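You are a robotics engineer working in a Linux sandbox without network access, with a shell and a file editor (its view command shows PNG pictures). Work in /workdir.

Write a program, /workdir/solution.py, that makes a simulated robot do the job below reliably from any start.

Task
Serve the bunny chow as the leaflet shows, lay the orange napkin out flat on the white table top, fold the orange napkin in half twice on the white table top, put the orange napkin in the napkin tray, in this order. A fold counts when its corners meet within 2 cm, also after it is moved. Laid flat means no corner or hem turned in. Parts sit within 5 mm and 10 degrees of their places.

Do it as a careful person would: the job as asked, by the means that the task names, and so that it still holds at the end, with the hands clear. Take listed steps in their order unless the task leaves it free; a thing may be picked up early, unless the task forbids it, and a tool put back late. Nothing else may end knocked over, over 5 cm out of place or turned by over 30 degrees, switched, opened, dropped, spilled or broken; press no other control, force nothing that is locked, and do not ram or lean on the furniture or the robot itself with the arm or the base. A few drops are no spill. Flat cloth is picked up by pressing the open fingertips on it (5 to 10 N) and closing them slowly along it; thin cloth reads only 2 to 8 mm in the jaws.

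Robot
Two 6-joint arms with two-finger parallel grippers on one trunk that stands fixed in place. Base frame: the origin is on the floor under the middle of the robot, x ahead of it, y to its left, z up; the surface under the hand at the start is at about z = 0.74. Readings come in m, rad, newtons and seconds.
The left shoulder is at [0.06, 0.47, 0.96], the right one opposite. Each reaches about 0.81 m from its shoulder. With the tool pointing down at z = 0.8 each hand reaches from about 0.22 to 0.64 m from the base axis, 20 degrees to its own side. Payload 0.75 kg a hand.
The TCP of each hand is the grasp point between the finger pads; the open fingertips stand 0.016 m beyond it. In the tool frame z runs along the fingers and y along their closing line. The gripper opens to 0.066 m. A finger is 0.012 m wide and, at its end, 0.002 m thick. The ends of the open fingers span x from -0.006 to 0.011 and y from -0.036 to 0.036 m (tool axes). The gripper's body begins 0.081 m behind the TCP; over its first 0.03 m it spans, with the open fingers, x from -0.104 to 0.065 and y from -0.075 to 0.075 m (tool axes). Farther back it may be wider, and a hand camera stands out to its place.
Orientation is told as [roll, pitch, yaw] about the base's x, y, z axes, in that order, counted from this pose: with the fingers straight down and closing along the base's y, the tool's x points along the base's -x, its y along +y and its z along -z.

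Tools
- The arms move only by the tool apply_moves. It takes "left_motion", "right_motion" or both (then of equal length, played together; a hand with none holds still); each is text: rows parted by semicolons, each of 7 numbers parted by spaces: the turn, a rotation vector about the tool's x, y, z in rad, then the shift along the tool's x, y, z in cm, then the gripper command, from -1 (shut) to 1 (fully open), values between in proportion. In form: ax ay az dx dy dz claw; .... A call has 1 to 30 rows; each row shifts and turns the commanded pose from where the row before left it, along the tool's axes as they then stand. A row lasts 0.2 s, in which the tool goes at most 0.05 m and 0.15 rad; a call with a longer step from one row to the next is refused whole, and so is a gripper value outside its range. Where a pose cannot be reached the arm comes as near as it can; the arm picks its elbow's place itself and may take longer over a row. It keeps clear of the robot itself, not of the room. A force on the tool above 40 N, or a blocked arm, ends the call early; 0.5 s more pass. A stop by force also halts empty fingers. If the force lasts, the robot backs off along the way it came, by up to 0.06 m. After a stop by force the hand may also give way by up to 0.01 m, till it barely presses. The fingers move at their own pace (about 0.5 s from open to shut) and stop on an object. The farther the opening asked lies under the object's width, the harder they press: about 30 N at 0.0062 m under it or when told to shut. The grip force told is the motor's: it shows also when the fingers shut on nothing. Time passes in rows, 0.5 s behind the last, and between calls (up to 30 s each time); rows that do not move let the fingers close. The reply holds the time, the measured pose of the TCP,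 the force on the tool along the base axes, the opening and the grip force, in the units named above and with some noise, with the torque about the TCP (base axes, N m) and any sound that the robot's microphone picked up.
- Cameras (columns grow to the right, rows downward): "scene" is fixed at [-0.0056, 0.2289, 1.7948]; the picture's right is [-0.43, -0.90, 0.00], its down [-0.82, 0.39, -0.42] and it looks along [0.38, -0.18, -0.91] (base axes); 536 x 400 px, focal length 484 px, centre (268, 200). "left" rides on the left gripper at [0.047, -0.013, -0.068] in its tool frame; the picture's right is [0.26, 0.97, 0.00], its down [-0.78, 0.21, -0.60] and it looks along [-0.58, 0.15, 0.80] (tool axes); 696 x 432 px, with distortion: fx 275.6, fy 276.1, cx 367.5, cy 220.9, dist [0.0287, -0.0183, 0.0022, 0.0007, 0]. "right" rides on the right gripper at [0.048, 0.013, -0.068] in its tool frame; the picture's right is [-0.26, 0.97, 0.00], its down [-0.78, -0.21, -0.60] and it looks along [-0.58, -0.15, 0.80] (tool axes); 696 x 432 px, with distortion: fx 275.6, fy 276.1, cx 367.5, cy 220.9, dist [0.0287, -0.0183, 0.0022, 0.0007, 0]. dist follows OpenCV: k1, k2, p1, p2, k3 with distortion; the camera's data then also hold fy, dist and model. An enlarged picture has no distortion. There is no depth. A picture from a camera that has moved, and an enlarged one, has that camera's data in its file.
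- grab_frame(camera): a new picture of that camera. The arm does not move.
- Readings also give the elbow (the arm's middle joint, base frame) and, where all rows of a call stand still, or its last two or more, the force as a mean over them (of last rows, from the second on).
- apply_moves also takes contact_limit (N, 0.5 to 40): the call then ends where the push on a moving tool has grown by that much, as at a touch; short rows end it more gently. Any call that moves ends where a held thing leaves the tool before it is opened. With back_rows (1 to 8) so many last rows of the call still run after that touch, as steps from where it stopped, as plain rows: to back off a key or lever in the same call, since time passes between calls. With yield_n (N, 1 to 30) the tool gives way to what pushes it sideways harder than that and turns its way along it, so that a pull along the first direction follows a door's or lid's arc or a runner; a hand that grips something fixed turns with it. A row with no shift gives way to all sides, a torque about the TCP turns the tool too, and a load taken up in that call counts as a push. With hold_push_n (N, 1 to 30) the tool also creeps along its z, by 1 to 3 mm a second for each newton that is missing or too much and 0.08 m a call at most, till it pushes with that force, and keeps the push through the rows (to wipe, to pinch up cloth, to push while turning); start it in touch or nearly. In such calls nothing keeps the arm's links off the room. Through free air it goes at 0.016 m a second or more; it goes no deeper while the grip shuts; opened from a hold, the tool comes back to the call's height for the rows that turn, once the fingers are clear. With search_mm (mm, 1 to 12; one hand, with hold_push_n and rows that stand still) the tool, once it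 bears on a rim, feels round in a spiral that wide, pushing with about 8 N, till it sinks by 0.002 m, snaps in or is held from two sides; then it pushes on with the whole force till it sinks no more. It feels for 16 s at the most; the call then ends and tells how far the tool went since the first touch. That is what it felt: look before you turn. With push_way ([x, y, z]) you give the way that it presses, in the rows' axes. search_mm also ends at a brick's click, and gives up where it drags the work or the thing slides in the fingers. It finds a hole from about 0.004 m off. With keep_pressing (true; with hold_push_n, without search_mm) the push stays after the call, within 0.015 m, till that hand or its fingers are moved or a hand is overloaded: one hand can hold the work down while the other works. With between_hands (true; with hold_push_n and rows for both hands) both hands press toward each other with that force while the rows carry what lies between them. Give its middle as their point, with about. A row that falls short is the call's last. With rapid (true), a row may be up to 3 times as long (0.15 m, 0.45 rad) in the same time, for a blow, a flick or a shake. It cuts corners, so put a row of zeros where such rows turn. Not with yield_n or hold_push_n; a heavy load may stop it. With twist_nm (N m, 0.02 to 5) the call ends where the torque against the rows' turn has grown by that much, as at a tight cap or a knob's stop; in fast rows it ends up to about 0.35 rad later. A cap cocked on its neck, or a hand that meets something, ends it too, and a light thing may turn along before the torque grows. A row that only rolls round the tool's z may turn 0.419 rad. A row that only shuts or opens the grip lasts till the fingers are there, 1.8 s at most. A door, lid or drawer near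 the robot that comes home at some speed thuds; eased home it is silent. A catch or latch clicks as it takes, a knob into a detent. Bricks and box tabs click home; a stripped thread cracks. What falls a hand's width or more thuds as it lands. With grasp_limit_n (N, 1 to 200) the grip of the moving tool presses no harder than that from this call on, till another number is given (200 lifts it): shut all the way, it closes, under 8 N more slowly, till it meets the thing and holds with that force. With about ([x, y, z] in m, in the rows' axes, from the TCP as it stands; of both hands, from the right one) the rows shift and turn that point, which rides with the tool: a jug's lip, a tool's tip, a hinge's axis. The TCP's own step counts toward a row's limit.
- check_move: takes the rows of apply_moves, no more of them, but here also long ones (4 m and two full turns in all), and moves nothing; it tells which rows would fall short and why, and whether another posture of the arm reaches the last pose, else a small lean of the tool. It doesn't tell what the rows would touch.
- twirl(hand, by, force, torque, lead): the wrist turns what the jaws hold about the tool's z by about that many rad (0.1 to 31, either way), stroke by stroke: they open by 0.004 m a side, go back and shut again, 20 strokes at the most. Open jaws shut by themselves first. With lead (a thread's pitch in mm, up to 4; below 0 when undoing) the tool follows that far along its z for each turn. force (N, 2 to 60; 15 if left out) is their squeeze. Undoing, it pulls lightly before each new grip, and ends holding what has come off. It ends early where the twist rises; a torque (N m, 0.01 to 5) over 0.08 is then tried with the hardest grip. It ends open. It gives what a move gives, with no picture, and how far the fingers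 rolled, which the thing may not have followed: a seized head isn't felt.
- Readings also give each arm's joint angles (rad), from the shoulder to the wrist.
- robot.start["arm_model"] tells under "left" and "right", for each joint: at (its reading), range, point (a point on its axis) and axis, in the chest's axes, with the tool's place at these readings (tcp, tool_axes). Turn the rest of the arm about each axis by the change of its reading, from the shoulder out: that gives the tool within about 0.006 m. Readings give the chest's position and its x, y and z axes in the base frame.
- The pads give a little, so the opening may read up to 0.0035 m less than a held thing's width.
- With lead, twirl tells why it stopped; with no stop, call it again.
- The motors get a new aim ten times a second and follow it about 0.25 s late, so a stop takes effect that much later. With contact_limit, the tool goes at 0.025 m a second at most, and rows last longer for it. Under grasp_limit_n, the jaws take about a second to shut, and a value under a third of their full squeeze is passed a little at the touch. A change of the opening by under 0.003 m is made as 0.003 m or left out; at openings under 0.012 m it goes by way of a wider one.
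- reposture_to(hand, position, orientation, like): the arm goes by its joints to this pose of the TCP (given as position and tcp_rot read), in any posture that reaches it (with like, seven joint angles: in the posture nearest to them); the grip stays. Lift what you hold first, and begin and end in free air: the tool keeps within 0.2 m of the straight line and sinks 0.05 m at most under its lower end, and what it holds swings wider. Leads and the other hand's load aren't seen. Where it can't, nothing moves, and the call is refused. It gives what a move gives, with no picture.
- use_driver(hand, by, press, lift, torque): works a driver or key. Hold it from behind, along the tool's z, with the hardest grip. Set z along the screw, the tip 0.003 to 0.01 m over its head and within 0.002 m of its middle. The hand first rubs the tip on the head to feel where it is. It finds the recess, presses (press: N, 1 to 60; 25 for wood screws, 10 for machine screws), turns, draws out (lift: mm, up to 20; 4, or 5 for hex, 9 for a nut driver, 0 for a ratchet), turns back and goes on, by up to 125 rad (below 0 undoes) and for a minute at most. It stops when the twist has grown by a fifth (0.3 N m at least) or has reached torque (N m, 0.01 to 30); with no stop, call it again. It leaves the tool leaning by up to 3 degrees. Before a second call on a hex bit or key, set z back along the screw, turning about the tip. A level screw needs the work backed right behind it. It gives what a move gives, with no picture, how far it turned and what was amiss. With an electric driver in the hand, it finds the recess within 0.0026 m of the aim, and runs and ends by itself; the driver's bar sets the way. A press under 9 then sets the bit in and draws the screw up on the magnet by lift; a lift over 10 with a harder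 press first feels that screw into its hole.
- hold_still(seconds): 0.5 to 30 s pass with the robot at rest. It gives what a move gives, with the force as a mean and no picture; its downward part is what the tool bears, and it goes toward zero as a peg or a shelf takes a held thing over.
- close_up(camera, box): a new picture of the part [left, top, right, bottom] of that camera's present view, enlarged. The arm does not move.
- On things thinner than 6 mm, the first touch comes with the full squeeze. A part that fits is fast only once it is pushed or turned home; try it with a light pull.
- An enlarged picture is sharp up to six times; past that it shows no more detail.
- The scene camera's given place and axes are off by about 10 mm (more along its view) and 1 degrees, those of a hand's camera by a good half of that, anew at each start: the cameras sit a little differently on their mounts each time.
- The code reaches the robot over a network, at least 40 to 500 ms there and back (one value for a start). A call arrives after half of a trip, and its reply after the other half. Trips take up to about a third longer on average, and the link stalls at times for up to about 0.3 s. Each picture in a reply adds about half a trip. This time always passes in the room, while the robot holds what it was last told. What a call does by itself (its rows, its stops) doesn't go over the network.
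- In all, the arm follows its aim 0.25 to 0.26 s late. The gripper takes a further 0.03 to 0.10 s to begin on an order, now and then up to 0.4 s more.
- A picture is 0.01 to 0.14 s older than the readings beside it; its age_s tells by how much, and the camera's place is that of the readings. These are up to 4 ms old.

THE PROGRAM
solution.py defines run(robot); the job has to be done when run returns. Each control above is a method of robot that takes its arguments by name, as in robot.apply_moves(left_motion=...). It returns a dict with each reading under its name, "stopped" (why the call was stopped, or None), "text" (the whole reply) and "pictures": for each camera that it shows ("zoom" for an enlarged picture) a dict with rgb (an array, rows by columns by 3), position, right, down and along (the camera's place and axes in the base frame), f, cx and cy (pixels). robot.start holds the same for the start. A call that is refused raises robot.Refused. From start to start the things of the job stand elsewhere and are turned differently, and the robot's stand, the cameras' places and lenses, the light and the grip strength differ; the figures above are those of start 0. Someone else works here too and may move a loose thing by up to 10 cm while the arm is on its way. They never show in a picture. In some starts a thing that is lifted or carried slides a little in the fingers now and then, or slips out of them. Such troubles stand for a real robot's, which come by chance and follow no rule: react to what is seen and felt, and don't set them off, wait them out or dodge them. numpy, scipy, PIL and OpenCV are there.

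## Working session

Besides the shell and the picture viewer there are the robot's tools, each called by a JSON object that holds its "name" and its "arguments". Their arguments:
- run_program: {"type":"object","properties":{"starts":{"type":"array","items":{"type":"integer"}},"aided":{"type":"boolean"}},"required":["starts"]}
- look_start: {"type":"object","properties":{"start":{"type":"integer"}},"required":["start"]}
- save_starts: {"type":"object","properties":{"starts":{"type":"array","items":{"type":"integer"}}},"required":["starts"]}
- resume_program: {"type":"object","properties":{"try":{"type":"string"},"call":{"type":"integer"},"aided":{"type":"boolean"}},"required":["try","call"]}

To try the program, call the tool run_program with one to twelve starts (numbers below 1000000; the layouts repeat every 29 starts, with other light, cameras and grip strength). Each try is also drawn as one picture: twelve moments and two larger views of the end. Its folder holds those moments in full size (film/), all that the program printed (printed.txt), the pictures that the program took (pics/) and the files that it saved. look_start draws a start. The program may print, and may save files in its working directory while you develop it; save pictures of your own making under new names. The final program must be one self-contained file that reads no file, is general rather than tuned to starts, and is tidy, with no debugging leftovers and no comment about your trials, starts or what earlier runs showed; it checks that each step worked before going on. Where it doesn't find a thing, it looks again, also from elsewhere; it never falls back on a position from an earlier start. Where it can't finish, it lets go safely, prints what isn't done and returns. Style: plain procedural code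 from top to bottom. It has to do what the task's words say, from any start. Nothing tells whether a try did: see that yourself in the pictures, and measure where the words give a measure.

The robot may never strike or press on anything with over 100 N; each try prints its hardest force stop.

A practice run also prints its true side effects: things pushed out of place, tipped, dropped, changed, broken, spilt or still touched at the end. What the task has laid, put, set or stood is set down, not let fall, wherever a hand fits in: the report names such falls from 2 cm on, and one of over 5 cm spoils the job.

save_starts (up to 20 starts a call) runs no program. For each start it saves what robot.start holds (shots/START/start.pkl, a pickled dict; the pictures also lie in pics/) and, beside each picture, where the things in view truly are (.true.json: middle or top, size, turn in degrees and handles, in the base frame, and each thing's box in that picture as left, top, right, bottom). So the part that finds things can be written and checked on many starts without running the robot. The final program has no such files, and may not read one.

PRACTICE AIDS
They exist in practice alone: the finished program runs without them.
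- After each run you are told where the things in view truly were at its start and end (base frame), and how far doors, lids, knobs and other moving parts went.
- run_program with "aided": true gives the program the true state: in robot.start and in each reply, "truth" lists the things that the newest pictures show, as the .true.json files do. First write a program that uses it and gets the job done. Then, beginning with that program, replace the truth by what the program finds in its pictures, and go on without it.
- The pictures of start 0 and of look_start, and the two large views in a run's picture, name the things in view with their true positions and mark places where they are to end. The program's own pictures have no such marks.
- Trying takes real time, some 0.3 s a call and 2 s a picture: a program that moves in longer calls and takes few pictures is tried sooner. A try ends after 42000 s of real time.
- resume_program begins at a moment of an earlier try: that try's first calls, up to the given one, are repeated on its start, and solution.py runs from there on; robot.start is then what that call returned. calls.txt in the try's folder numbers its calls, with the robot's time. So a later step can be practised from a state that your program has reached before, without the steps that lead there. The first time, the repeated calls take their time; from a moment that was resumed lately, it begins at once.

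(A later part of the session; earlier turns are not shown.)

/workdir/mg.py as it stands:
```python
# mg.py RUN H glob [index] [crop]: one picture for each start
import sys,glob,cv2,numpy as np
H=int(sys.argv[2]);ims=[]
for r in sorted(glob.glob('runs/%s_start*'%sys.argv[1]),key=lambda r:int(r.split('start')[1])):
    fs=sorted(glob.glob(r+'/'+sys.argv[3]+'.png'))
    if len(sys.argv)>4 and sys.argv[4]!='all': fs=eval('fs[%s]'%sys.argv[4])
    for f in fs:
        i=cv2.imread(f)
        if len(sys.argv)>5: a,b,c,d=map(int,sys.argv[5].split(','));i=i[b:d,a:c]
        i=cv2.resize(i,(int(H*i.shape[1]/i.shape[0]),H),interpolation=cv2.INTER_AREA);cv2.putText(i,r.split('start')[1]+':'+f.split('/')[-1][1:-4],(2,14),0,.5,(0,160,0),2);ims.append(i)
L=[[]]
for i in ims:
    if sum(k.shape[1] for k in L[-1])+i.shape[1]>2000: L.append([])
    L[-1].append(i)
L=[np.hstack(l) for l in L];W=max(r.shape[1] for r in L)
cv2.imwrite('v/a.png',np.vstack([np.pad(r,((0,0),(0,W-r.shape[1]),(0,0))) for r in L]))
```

View /workdir/v/a.png

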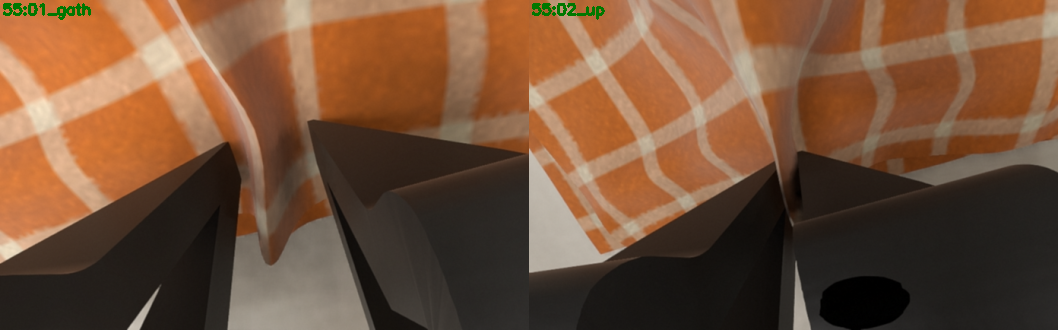

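```bash
cd /workdir; for s in 54 55 56 57 58 59 60 61 62 63 64 65; do echo "== $s"; sed -n '1,/grip chutney/p' runs/174_start$s/dev.txt | grep -E "grip (loaf|plug)|EST-TRUE|pressed|end |seen|TRUE" | cut -c1-150; done | head -150
```

```text
== 54
   grip loaf right [ 0.    0.    0.04  0.   -0.   -1.57  0.06] 0.0487 5.4 [-1.5  0.1 -1.5]
   EST-TRUE held [-2.5 -3.1 -0.3] base [-3.5 -2.1] yaw 1
   pressed [ 1.  -2.2  0. ] 3.1   end [-0.6 -2.6 -1.9] 0.2
   TRUE loaf [ 3.  -0.9] yaw 0 tilt 1 [0.749, 0.81]
   seen [2.2 0.3] yaw -0.1 high -1.1 tilt 1.0 share 0.88 0.0
   TRUE loaf [ 2.  -1.9] yaw 0 tilt 0 [0.749, 0.809]
   grip plug right [ 0.    0.    0.02  0.   -0.    1.57  0.04] 0.0343 5.3 [-2.5 -1.4 -1.1]
   EST-TRUE held [-5.  -2.7 -0.2] base [-4.6 -1.5] yaw 181
   end [-0.2 -1.3  0.2] 3.6
   TRUE plug [ 1.9 -3.9] yaw 0 tilt 1 [0.799, 0.824]
   seen [-1.8  2.2] yaw 0.1 high -0.0 tilt 0.1 share 0.89 0.0
   TRUE plug [ 2.9 -2.9] yaw 0 tilt 0 [0.8, 0.824]
== 55
   grip loaf right [ 0.    0.    0.04  0.   -0.    1.57  0.06] 0.0498 6.1 [-1.7 -0.3 -3.6]
   EST-TRUE held [ 0.7 -1.6 -0.4] base [ 1.4 -2. ] yaw -6
   pressed [-0.7 -0.9 -0.3] 2.4   end [-2.8 -3.4 -3.8] 0.1
   TRUE loaf [ 3.7 -0.3] yaw -1 tilt 0 [0.749, 0.809]
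   seen [ 1.1 -1.5] yaw 0.1 high -0.8 tilt 0.4 share 0.99 0.0
   TRUE loaf [ 1.8 -1.5] yaw 0 tilt 0 [0.749, 0.809]
   grip plug right [ 0.    0.    0.02  0.   -0.    1.57  0.04] 0.0344 5.9 [-2.4 -1.2 -0.7]
   EST-TRUE held [ 0.4 -1.8 -0.3] base [ 1.1 -2.4] yaw -6
   end [-0.   0.1  1.8] 6.4
   TRUE plug [ 1.8 -1.5] yaw 0 tilt 2 [0.8, 0.827]
   seen [ 2.3 -1.4] yaw -0.1 high 0.0 tilt 0.1 share 0.58 0.0
   TRUE plug [ 4.  -3.3] yaw 0 tilt 0 [0.8, 0.824]
== 56
   grip loaf right [ 0.    0.    0.04 -0.07 -0.   -1.57  0.06] 0.0496 5.4 [ 0.1 -1.5 -4.2]
   EST-TRUE held [ 1.8 -1.  -0.7] base [ 2.7 -0.4] yaw -93
   pressed [ 0.3 -0.1 -0.4] 4.2   end [-3.7 -0.3 -2.4] 0.1
   TRUE loaf [-2.  -1.6] yaw 0 tilt 1 [0.749, 0.81]
   seen [-1.6 -1.4] yaw -0.1 high -1.4 tilt 1.0 share 0.90 0.0
   TRUE loaf [-2.  -1.6] yaw 0 tilt 0 [0.749, 0.809]
   grip plug right [ 0.    0.    0.02  0.   -0.    1.57  0.04] 0.0337 6.2 [-0.5 -1.3 -1.7]
   EST-TRUE held [ 1.9 -2.8 -0.3] base [ 2.5 -1.5] yaw 86
   end [-0.3  0.5  1.6] 7.4
   TRUE plug [-1.1 -1.5] yaw 0 tilt 1 [0.801, 0.826]
   seen [-0.8 -0.5] yaw 0.1 high -0.0 tilt 0.1 share 0.92 0.0
   TRUE plug [-2.  -1.6] yaw 0 tilt 0 [0.8, 0.824]
== 57
   grip loaf right [ 0.    0.    0.04  0.   -0.    1.57  0.06] 0.0504 6.3 [ 0.2 -0.4 -1.9]
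   EST-TRUE held [ 2.  -2.5 -0.3] base [ 1.9 -2.3] yaw 9
   pressed [0.4 0.1 2.7] 7.2   end [-0.9 -2.7 -1.3] -0.3
   TRUE loaf [ 2.  -0.2] yaw 0 tilt 1 [0.749, 0.811]
   seen [1.7 0.4] yaw -0.2 high -0.6 tilt 0.4 share 0.94 0.0
   TRUE loaf [ 2.  -0.2] yaw 0 tilt 0 [0.749, 0.809]
   grip plug right [ 0.    0.    0.02 -0.12 -0.   -1.57  0.04] 0.035 5.2 [-0.8  0.4 -1.8]
   EST-TRUE held [ 1.2 -0.9 -1.1] base [ 2.  -0.7] yaw 189
   end [ 0.4 -0.2  0.4] 1.4
   TRUE plug [-0.6  1.1] yaw 0 tilt 0 [0.802, 0.826]
   seen [ 1.3 -0.9] yaw -0.5 high -0.0 tilt 0.0 share 0.63 0.0
   TRUE plug [ 2.2 -0.3] yaw 1 tilt 0 [0.8, 0.824]
== 58
   grip loaf right [ 0.    0.    0.04  0.   -0.    1.57  0.06] 0.0 11.6 [-1.1 -1.5 -3.7]
   grip loaf right [ 0.    0.    0.04 -0.07  0.2   1.57  0.06] 0.0507 7.4 [1.  1.9 0.2]
   EST-TRUE held [ 1.3  5.4 -0.7] base [1.3 4.3] yaw -2
   pressed [-0.8  0.1  1.5] 4.6   end [-1.4  0.2  0.8] 5.4
   TRUE loaf [1.9 0.8] yaw 0 tilt 3 [0.749, 0.812]
   seen [1.4 1.7] yaw 0.1 high -1.1 tilt 0.8 share 0.96 0.0
   TRUE loaf [1.9 0.8] yaw 0 tilt 0 [0.749, 0.809]
   grip plug right [0.   0.   0.02 0.   0.1  1.57 0.04] 0.0348 4.2 [-1.3 -0.2 -1.8]
   EST-TRUE held [ 1.8  3.6 -0.4] base [1.8 3.7] yaw -1
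   end [ 0.4 -0.6  2.2] 6.2
   TRUE plug [2.9 1.9] yaw 0 tilt 2 [0.801, 0.827]
   seen [2.3 0.2] yaw -0.2 high 0.0 tilt 0.0 share 0.58 0.0
   TRUE plug [3.9 0.9] yaw 0 tilt 0 [0.8, 0.824]
== 59
   grip loaf right [ 0.    0.    0.04  0.   -0.   -1.57  0.06] 0.0491 6.0 [ 2.1  1.  -2.7]
   EST-TRUE held [-4.9  2.3 -0.6] base [-2.7  1.1] yaw 174
   pressed [-0.6 -0.3 -1.1] 3.6   end [-3.3  0.2 -2.4] -0.3
   TRUE loaf [ 0.9 -2.6] yaw 0 tilt 0 [0.749, 0.809]
   seen [ 1.3 -2.7] yaw 0.3 high -1.4 tilt 0.8 share 0.84 0.0
   TRUE loaf [ 1.8 -1.5] yaw 0 tilt 0 [0.749, 0.809]
   grip plug left [ 0.    0.    0.02 -0.12 -0.6  -1.57  0.04] 0.0369 3.6 [ 1.4 -0.8  1.1]
   EST-TRUE held [-3.5  2.7 -2. ] base [-2.4  2.5] yaw -6
   end [0.1 0.2 1.4] 2.5
   TRUE plug [1.5 1.5] yaw -3 tilt 10 [0.798, 0.834]
   EST-TRUE held [-4.5  2.5 -4.1] base [-2.6  2.3] yaw -6
   end [-2.  -0.9  1.9] 10.6
   TRUE plug [-0.4  0.3] yaw -4 tilt 11 [0.799, 0.835]
   EST-TRUE held [-4.   3.   1.1] base [-2.   2.5] yaw -6
   end [-0.   1.5 -0.1] 2.7
   TRUE plug [-2.4  0.1] yaw -1 tilt 5 [0.8, 0.827]
   seen [0.3 1. ] yaw -1.7 high -0.0 tilt 0.1 share 0.56 0.2
   TRUE plug [-0.3  0.4] yaw -1 tilt 0 [0.8, 0.824]
== 60
   grip loaf right [ 0.    0.    0.04  0.   -0.    1.57  0.06] 0.0496 6.5 [-1.5 -2.  -4.1]
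   EST-TRUE held [ 1.2  0.8 -0. ] base [1.  0.3] yaw 181
   pressed [-0.9  0.1 -0.4] 3.1   end [-2.2 -1.1 -2.3] 1.1
   TRUE loaf [-1.   0.1] yaw 0 tilt 1 [0.749, 0.81]
   seen [-1.5  1.3] yaw -0.0 high -0.7 tilt 0.2 share 0.98 0.0
   TRUE loaf [-1.   0.1] yaw 0 tilt 0 [0.749, 0.809]
   grip plug right [ 0.    0.    0.02  0.   -0.    1.57  0.04] 0.0342 5.3 [ 1.3  0.5 -3.6]
   EST-TRUE held [ 1.   1.1 -0.5] base [0.7 0.4] yaw 182
   end [ 0.8 -0.   1.6] -0.9
   TRUE plug [-3.   1.2] yaw 0 tilt 1 [0.802, 0.827]
   seen [-2.   0.7] yaw 0.1 high -0.0 tilt 0.1 share 0.92 0.0
   TRUE plug [-3.   1.2] yaw 0 tilt 0 [0.8, 0.824]
== 61
   grip loaf right [ 0.    0.    0.04  0.   -0.    1.57  0.06] 0.049 7.0 [-0.5 -0.6 -2.3]
   EST-TRUE held [-2.8  0.  -0.5] base [-2.6  0.7] yaw -0
   pressed [-1.1 -0.9 -0.7] 2.3   end [-3.3 -1.2 -2.8] 1.6
   TRUE loaf [ 0. -1.] yaw -1 tilt 0 [0.749, 0.809]
   seen [ 1.3 -0.8] yaw -0.1 high -0.8 tilt 0.7 share 0.90 0.0
   TRUE loaf [ 1. -1.] yaw 0 tilt 0 [0.749, 0.809]
   grip plug right [ 0.    0.    0.02  0.   -0.2  -1.57  0.04] 0.0343 4.1 [0.4 2.5 0.3]
   EST-TRUE held [-2.3  1.  -0.6] base [-2.9  1. ] yaw 180
   end [-0.2  1.   1.3] 7.1
   TRUE plug [ 0. -1.] yaw 0 tilt 1 [0.802, 0.828]
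   seen [ 2.1 -1.8] yaw 0.0 high -0.0 tilt 0.1 share 0.73 0.0
   TRUE plug [ 3. -1.] yaw 0 tilt 0 [0.8, 0.824]
== 62
   grip loaf right [ 0.    0.    0.04  0.   -0.    1.57  0.06] 0.0507 7.6 [-0.5 -0.9 -1.8]
   EST-TRUE held [ 1.1 -1.5  0. ] base [ 0.6 -0.6] yaw -0
   pressed [ 0.1 -1.7 -0.7] 4.0   end [-3.3 -1.2 -4.3] 2.1
   TRUE loaf [ 0. -1.] yaw 0 tilt 0 [0.749, 0.809]
   seen [0.4 0.2] yaw -0.5 high -0.7 tilt 0.5 share 0.97 0.0
   TRUE loaf [ 1. -1.] yaw 0 tilt 0 [0.749, 0.809]
   grip plug right [ 0.    0.    0.02  0.   -0.   -1.57  0.04] 0.0342 5.4 [-0.4 -0.8 -4.2]
   EST-TRUE held [-0.2 -0.1 -0.1] base [-0.   0.1] yaw 179
   end [ 0.3 -0.3  1.8] 0.1
   TRUE plug [ 0. -2.] yaw 0 tilt 7 [0.801, 0.832]
   EST-TRUE held [-0.2 -0.1  0.5] base [-0.6 -0. ] yaw 180
   end [ 0.5 -0.5  0.9] 6.9
   TRUE plug [ 1. -2.] yaw 0 tilt 3 [0.802, 0.829]
   seen [ 1.3 -1.7] yaw 0.2 high -0.0 tilt 0.1 share 0.87 0.0
   TRUE plug [ 3. -3.] yaw 0 tilt 0 [0.8, 0.824]
== 63
   grip loaf right [ 0.    0.    0.04  0.   -0.    1.57  0.06] 0.049 6.3 [2.2 0.5 0.5]
   EST-TRUE held [ 4.1  1.9 -0. ] base [4.1 2.2] yaw 2
   pressed [-0.8 -0.6 -0.1] 3.4   end [-3.7 -1.3 -2. ] -0.8
   TRUE loaf [ 0.9 -1.8] yaw 0 tilt 1 [0.749, 0.81]
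   seen [ 1.3 -0.4] yaw -0.4 high -0.7 tilt 0.4 share 0.97 0.0
   TRUE loaf [ 0.9 -1.8] yaw 0 tilt 0 [0.749, 0.809]
   grip plug right [ 0.    0.    0.02  0.   -0.2  -1.57  0.04] 0.0357 4.0 [2.8 0.3 0.2]
   EST-TRUE held [2.  3.6 0. ] base [2.1 3.1] yaw 182
   end [0.5 0.2 1.4] 0.3
   TRUE plug [-1.1 -2.7] yaw 0 tilt 1 [0.8, 0.826]
   seen [-1.1 -0.4] yaw 0.2 high -0.0 tilt 0.2 share 0.57 0.0
   TRUE plug [-0.1 -2.8] yaw 1 tilt 0 [0.8, 0.824]
== 64
   grip loaf right [ 0.    0.    0.04  0.   -0.   -1.57  0.06] 0.0483 7.2 [-0.5  0.6 -2.8]
   EST-TRUE held [ 2.5 -3.  -0.3] base [ 3.3 -1.9] yaw 2
   pressed [ 0.1  0.4 -0.4] 2.4   end [ 2.  -0.8 -0.6] 0.1
   TRUE loaf [-1.1  0.4] yaw -1 tilt 0 [0.749, 0.81]
   seen [-2.2  0.9] yaw -0.2 high -1.2 tilt 0.2 share 0.93 0.0
   TRUE loaf [-1.   1.4] yaw 0 tilt 0 [0.749, 0.809]
   grip plug right [ 0.    0.    0.02  0.   -0.    1.57  0.04] 0.035 3.6 [-0.2 -0.3 -0.1]
   EST-TRUE held [ 1.8 -1.2 -0.7] base [ 2.2 -1.4] yaw 182
   end [ 0.3 -0.5  3.6] 2.1
```

```bash
cd /workdir; for b in 111 121 126 152 174; do for d in runs/${b}_start*; do echo -n "$(basename $d | sed 's/_start/:/') L$(grep -c LOST $d/dev.txt) s$(grep -c 'held thing' $d/dev.txt);  "; done; echo; done; grep -h -B3 "held thing" runs/152_start4[4-9]/dev.txt runs/152_start5*/dev.txt | cut -c1-170 | grep -v "^--" | grep -E "stop|cost|hang|grip |take" | head -60
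```

```text
111:1 L0 s1;  111:10 L2 s5;  111:11 L0 s1;  111:12 L0 s1;  111:13 L0 s2;  111:14 L0 s1;  111:15 L0 s0;  111:16 L0 s1;  111:17 L0 s0;  111:2 L0 s2;  111:3 L0 s0;  111:7 L0 s1;  
121:18 L0 s0;  121:19 L0 s0;  121:20 L0 s0;  121:21 L0 s0;  121:22 L0 s0;  121:23 L0 s0;  121:24 L0 s1;  121:25 L0 s0;  121:26 L0 s0;  121:27 L0 s0;  121:28 L0 s0;  121:29 L0 s1;  
126:30 L0 s1;  126:31 L0 s0;  126:32 L0 s1;  126:33 L1 s1;  126:34 L0 s1;  126:35 L0 s0;  126:36 L0 s0;  126:37 L0 s0;  126:38 L0 s0;  126:39 L0 s0;  126:40 L0 s1;  126:41 L0 s0;  
152:42 L0 s0;  152:43 L0 s0;  152:44 L1 s4;  152:45 L0 s1;  152:46 L0 s1;  152:47 L0 s0;  152:48 L0 s3;  152:49 L0 s1;  152:50 L1 s2;  152:51 L0 s0;  152:52 L0 s1;  152:53 L0 s3;  
174:54 L0 s0;  174:55 L0 s0;  174:56 L0 s0;  174:57 L0 s0;  174:58 L0 s0;  174:59 L0 s2;  174:60 L0 s0;  174:61 L1 s3;  174:62 L0 s0;  174:63 L0 s0;  174:64 L0 s0;  174:65 L0 s0;  
   [269] stop: row 1 (right hand): the held thing left the tool; the comma []
   grip spoon right [-0.04  0.    0.   -0.15 -0.    0.    0.01] 0.0 7.8 [1.3 2.4 3.5]
   grip spoon right [-0.04  0.    0.   -0.15 -0.    0.    0.01] 0.0096 17.4 [ 0.4 -1.  -0.1]
   [282] stop: row 3 (right hand): the held thing left the tool; the comma []
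   grip spoon right [-0.04  0.    0.   -0.15 -0.    0.    0.01] 0.0 1.0 [0.7 0.2 1.3]
   grip spoon right [-0.04  0.    0.   -0.15 -0.    0.    0.01] 0.0 2.1 [0.1 0.6 1.1]
   grip spoon right [-0.04  0.    0.   -0.15 -0.    0.    0.01] 0.0 1.0 [0.2 2.1 1.5]
   [327] stop: row 1 (right hand): the held thing left the tool; the comma []
   grip spoon right [-0.04  0.    0.   -0.15 -0.    0.    0.01] 0.0 22.3 [-0.2  0.3  1.7]
   grip spoon right [-0.04  0.    0.   -0.15 -0.    0.    0.01] 0.0 0.1 [-0.3  0.8  1.5]
   grip spoon right [-0.04  0.    0.   -0.15 -0.    0.    0.01] 0.0 0.3 [0.5 0.4 1.4]
   [361] stop: row 1 (right hand): the held thing left the tool; the comma []
   take {'left': array([ 0.4703,  0.0636,  0.74  ,  0.    , -0.45  , -1.3378]), 'right': array([ 0.4611, -0.0586,  0.74  ,  0.    , -0.45  ,  1.5346])}
   touch [ 1 -2  7] 8N 36 [0 2 3] 7N 36   [606] stop: row 4 (left hand): the held thing left the tool; the comman []
   middle left ahead -4 taken 24 hem -3 score 0.39
   middle right ahead -3 taken 26 hem -1 score 0.36
   touch [ 2 -2  4] 7N 62 [1 1 2] 7N 60   [445] stop: row 9 (right hand): the held thing left the tool; the comma []
   take {'left': array([ 0.4592,  0.1641,  0.74  ,  0.    , -0.45  , -1.4978]), 'right': array([ 0.4607, -0.1035,  0.74  ,  0.    , -0.45  ,  1.5346])}
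   [394] stop: row 5 (left hand): the held thing left the tool; the comman []
   take {'left': array([ 0.5286,  0.189 ,  0.74  ,  0.    , -0.3   , -2.0578]), 'right': array([ 0.5715, -0.0716,  0.74  ,  0.    , -0.6   ,  1.4646])}
   touch [1 1 3] 8N 35 [2 3 6] 6N 36   [512] stop: row 4 (left hand): the held thing left the tool; the comman []
   take {'left': array([ 0.5467,  0.146 ,  0.74  ,  0.    , -0.45  , -1.3361]), 'right': array([ 0.5466, -0.1247,  0.74  ,  0.    , -0.45  ,  1.8055])}
   touch [0 0 4] 6N 35 [1 1 4] 6N 36   [550] stop: row 4 (right hand): the held thing left the tool; the comma []
   take {'left': array([ 0.4642,  0.0704,  0.74  ,  0.    , -0.45  , -1.0978]), 'right': array([ 0.4596, -0.0495,  0.74  ,  0.    , -0.45  ,  1.7746])}
   touch [ 2 -3  6] 8N 36 [0 2 5] 7N 36   [481] stop: row 4 (left hand): the held thing left the tool; the comman []
   grip spoon right [-0.04  0.    0.   -0.15  0.2   0.    0.01] 0.0109 17.2 [-1.5  0.2  1.3]
   [196] stop: row 24 (right hand): the held thing left the tool; the comm []
   take {'left': array([ 0.3639,  0.0475,  0.74  ,  0.    , -0.45  , -0.1378]), 'right': array([ 0.4586, -0.0659,  0.74  ,  0.    , -0.45  ,  1.6146])}
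   touch [ 2 -1  6] 7N 36 [-1  2  4] 7N 36   [490] stop: row 4 (left hand): the held thing left the tool; the comman []
   take {'left': array([ 0.5407,  0.0838,  0.74  ,  0.    , -0.525 , -1.8178]), 'right': array([ 0.5197, -0.0293,  0.74  ,  0.    , -0.6   ,  1.5346])}
   [476] stop: row 1 (left hand): the held thing left the tool; the comman []
   take {'left': array([ 0.4579,  0.0842,  0.74  ,  0.    , -0.45  , -1.4978]), 'right': array([ 0.3606, -0.0451,  0.74  ,  0.    , -0.45  ,  0.0946])}
   touch [ 1 -3  4] 7N 36 [3 3 5] 7N 36   [436] stop: row 4 (right hand): the held thing left the tool; the comma []
   [533] stop: row 2 (left hand): the held thing left the tool; the comman []
   take {'left': array([ 0.5279,  0.1117,  0.74  ,  0.    , -0.45  , -1.0178]), 'right': array([ 0.532 , -0.1083,  0.74  ,  0.    , -0.225 ,  1.8646])}
   [624] stop: row 4 (left hand): the held thing left the tool; the comman []
```

```bash
cd /workdir; sed -n '298,312p' runs/174_start59/calls.txt | cut -c1-150; sed -n '300,312p' runs/174_start61/calls.txt | cut -c1-150; python3 mg.py 174 330 'x0[1-4]_lay' all >/dev/null; python3 - <<'P'
import glob,cv2,numpy as np
ims=[]
for s in (59,61):
    row=[cv2.resize(cv2.imread(f),(480,480),interpolation=cv2.INTER_AREA) for f in sorted(glob.glob('/workdir/runs/174_start%d/x*lay.png'%s))[:4]]
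    ims.append(np.hstack(row))
cv2.imwrite('/workdir/v/a.png',np.vstack(ims))
P
```

```text
298 487.7 s apply_moves
299 490.2 s apply_moves
300 496.1 s apply_moves
301 497.2 s apply_moves
302 498.2 s apply_moves
303 500.6 s apply_moves
304 507.7 s apply_moves
305 512.1 s apply_moves
306 518.3 s apply_moves
307 520.1 s apply_moves
308 521.5 s apply_moves
309 522.8 s apply_moves
310 524.0 s apply_moves
311 525.3 s apply_moves
312 526.5 s apply_moves
300 504.0 s apply_moves
301 505.2 s apply_moves
302 506.7 s apply_moves
303 508.0 s apply_moves
304 509.2 s apply_moves
305 510.4 s apply_moves
306 511.6 s apply_moves
307 513.4 s apply_moves
308 519.6 s apply_moves
309 521.3 s apply_moves
310 522.6 s apply_moves
311 523.7 s apply_moves
312 524.9 s apply_moves
```

View /workdir/v/a.png

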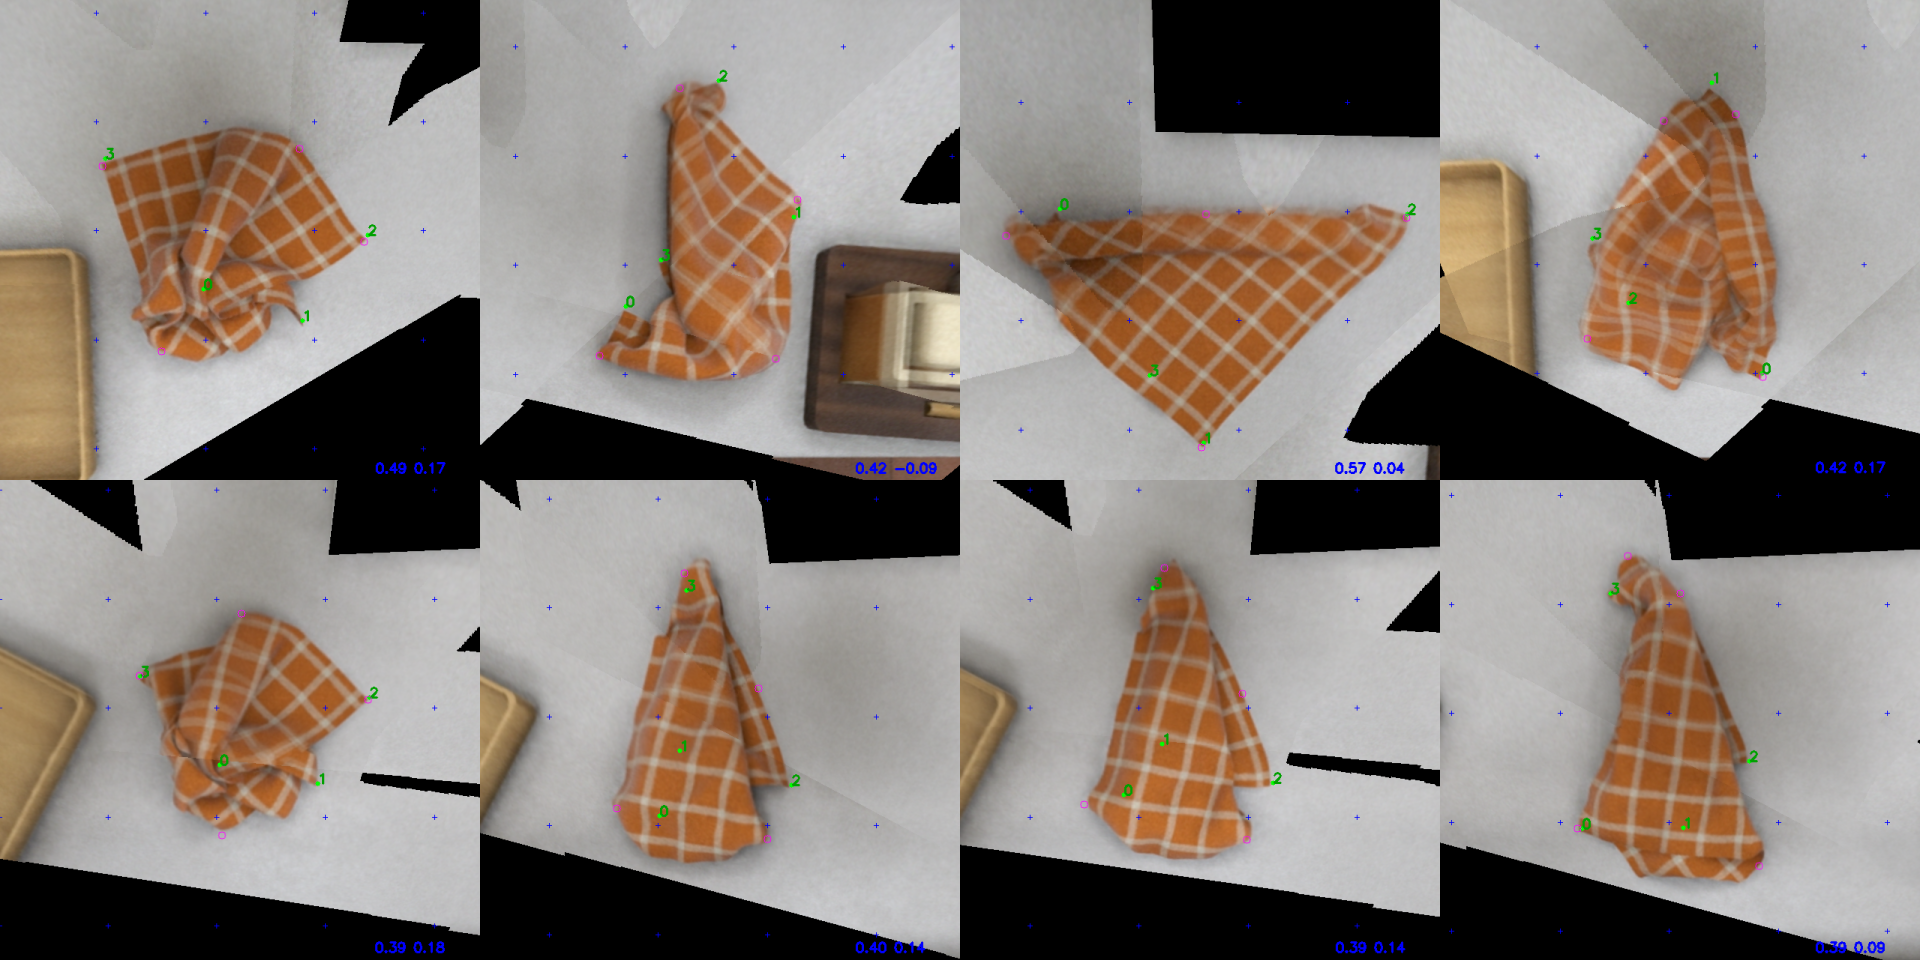

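```bash
cd /workdir; for s in 54 55 56 57 58 60 62 63 64 65; do echo == $s; sed -n '/checkpoint room/,/checkpoint flat/p' runs/174_start$s/dev.txt | grep -E "^LAY|span" | cut -c1-140 | sed 's/open.*//'; done; python3 - <<'P'
import glob,cv2,numpy as np
ims=[]
for s,idx in ((54,[1,2,3,5,6]),(56,[1,2,5,6,10]),(64,[1,2,3,4,5])):
    fs=sorted(glob.glob('/workdir/runs/174_start%d/x*lay.png'%s))
    row=[cv2.resize(cv2.imread(fs[min(i,len(fs)-1)]),(390,390),interpolation=cv2.INTER_AREA) for i in idx]
    ims.append(np.hstack(row))
cv2.imwrite('/workdir/v/a.png',np.vstack(ims))
P
```

```text
== 54
LAY share 0.243 slack 225 [0.57 0.   0.58 0.93] 359,170,0 339,112,11 432,32,1 430,231,1 
   span 0.2427349318864416 [0.0019, 0.0024]
LAY share 0.797 slack 61 [0.36 0.83 0.93 0.73] 307,185,1 316,-103,1 546,-104,3 572,161,3 
   span 0.2592547950790853 [0.0019, 0.0017]
LAY share 0.879 slack 27 [0.78 0.9  0.96 0.57] 316,193,1 299,-98,1 571,-110,1 597,166,6 
LAY share 0.909 slack 16 [0.8  0.92 0.95 0.57] 313,195,1 300,-95,1 580,-122,1 599,163,10 
LAY share 0.922 slack 11 [0.83 0.91 0.98 0.49] 313,194,1 296,-101,1 580,-122,1 599,168,9 
== 55
LAY share 0.298 slack 191 [0.8  0.36 0.85 0.48] 356,202,1 325,152,26 407,47,2 441,266,8 
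   span 0.26875814896747535 [0.0015, 0.0018]
LAY share 0.895 slack 30 [0.   0.95 0.99 0.47] 314,192,1 308,-98,1 586,-112,1 586,173,1 
LAY share 0.936 slack 11 [0.   0.89 0.97 0.73] 317,187,1 304,-103,1 595,-106,1 596,185,1 
LAY share 0.939 slack 11 [0.37 0.86 0.97 0.69] 315,186,1 306,-104,1 596,-104,1 601,189,2 
== 56
LAY share 0.280 slack 209 [0.92 0.38 0.84 0.  ] 385,148,0 348,87,27 454,4,1 475,211,1 
   span 0.26831478106442713 [0.0015, 0.0022]
LAY share 0.879 slack 33 [0.4  0.81 0.91 0.57] 266,183,1 264,-103,4 538,-116,1 528,171,1 
LAY share 0.913 slack 24 [0.74 0.85 0.   0.75] 258,174,1 256,-117,2 544,-117,1 550,177,1 
LAY share 0.117 slack 284 [0.8  0.54 0.   0.62] 259,171,1 257,-117,2 547,-111,1 550,185,1 
   span 0.26928335969208694 [0.0015, 0.0015]
LAY share 0.935 slack 15 [0.83 0.84 0.94 0.39] 255,174,1 241,-114,2 522,-120,1 548,171,1 
LAY share 0.774 slack 115 [0.84 0.87 0.57 0.77] 253,182,1 233,-110,2 525,-127,1 547,169,1 
   span 0.27068773591790335 [0.0022, 0.0015]
LAY share 0.912 slack 13 [0.66 0.84 0.77 0.49] 265,189,1 249,-103,2 532,-114,1 543,174,3 
LAY share 0.901 slack 49 [0.8  0.9  0.49 0.63] 262,196,1 244,-96,2 533,-113,1 545,179,3 
LAY share 0.906 slack 22 [0.91 0.9  0.95 0.56] 276,193,1 246,-95,2 532,-105,1 561,186,2 
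LAY share 0.939 slack 6 [0.95 0.88 0.88 0.6 ] 274,202,1 242,-90,2 535,-112,1 564,181,2 
== 57
LAY share 0.286 slack 210 [0.   0.36 0.87 0.56] 299,117,0 271,44,9 338,-29,1 404,162,1 
   span 0.25980795460024014 [0.0022, 0.002]
LAY share 0.856 slack 52 [0.78 0.84 0.97 0.54] 243,155,1 276,-132,1 519,-112,2 508,175,1 
LAY share 0.873 slack 33 [0.77 0.81 0.96 0.31] 243,152,3 284,-130,1 554,-114,1 514,169,1 
LAY share 0.936 slack 10 [0.6  0.96 0.93 0.  ] 245,149,1 281,-146,1 567,-106,1 535,188,1 
LAY share 0.941 slack 3 [0.59 0.97 0.95 0.32] 246,153,1 279,-140,1 570,-105,3 535,185,1 
== 58
LAY share 0.263 slack 225 [0.   0.   0.52 0.85] 447,205,1 422,133,9 506,51,1 531,258,3 
   span 0.26661669839592794 [0.0018, 0.0021]
LAY share 0.897 slack 26 [0.32 0.92 0.98 0.39] 312,181,1 306,-110,1 581,-123,1 585,166,1 
LAY share 0.947 slack 7 [0.69 0.9  0.91 0.42] 299,171,1 301,-122,1 588,-118,1 590,178,1 
== 60
LAY share 0.259 slack 227 [0.91 0.42 0.86 0.  ] 427,206,1 385,115,22 442,46,1 521,225,4 
   span 0.2589006713279617 [0.002, 0.0017]
LAY share 0.881 slack 35 [0.74 0.96 0.94 0.65] 320,190,1 307,-100,1 587,-114,2 575,176,5 
LAY share 0.955 slack 5 [0.89 0.89 0.93 0.8 ] 289,174,1 301,-118,1 589,-108,3 578,186,3 
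== 62
LAY share 0.346 slack 184 [0.72 0.4  0.92 0.  ] 443,140,0 389,57,21 429,-34,2 568,156,1 
   span 0.27569224068585624 [0.0015, 0.0023]
LAY share 0.893 slack 30 [0.49 0.93 0.94 0.68] 315,191,2 304,-98,1 583,-118,1 584,168,1 
LAY share 0.960 slack 2 [0.83 0.94 0.98 0.58] 302,181,2 295,-112,1 585,-120,1 594,176,2 
== 63
LAY share 0.269 slack 200 [0.66 0.52 0.84 0.7 ] 442,82,0 400,23,14 485,-80,1 515,132,3 
   span 0.23889957133235667 [0.0017, 0.0024]
LAY share 0.860 slack 53 [0.43 0.91 0.95 0.67] 328,211,1 305,-78,1 570,-104,1 593,152,3 
LAY share 0.896 slack 29 [0.86 0.93 0.9  0.46] 338,203,1 302,-78,1 580,-96,1 619,185,8 
LAY share 0.942 slack 5 [0.82 0.92 0.93 0.51] 332,213,1 299,-76,2 589,-106,1 621,180,8 
== 64
LAY share 0.273 slack 210 [0.   0.47 0.87 0.  ] 536,255,0 564,155,6 599,95,1 620,304,1 
LAY share 0.364 slack 201 [0.85 0.5  0.84 0.  ] 535,248,1 545,141,1 507,24,1 658,249,1 
   span 0.2558193262909923 [0.0018, 0.0021]
LAY share 0.892 slack 27 [0.54 0.92 0.92 0.7 ] 353,195,1 349,-97,1 613,-107,4 632,173,10 
LAY share 0.946 slack 11 [0.48 0.93 0.98 0.68] 348,188,1 344,-107,1 623,-104,1 633,183,14 
== 65
LAY share 0.318 slack 232 [0.82 0.   0.76 0.  ] 371,318,1 307,247,0 362,182,1 507,354,1 
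LAY share 0.441 slack 210 [0.   0.   0.92 0.  ] 370,317,1 297,249,1 442,100,3 518,332,1 
   span 0.24392191759163478 [0.0018, 0.0018]
LAY share 0.896 slack 33 [0.   0.91 0.98 0.66] 305,177,1 313,-112,1 576,-121,1 577,158,1 
LAY share 0.952 slack 12 [0.38 0.93 0.96 0.67] 306,171,1 307,-120,1 600,-111,1 584,171,0 
LAY share 0.950 slack 12 [0.41 0.89 0.95 0.62] 303,171,1 308,-120,1 600,-107,1 582,174,1 
```

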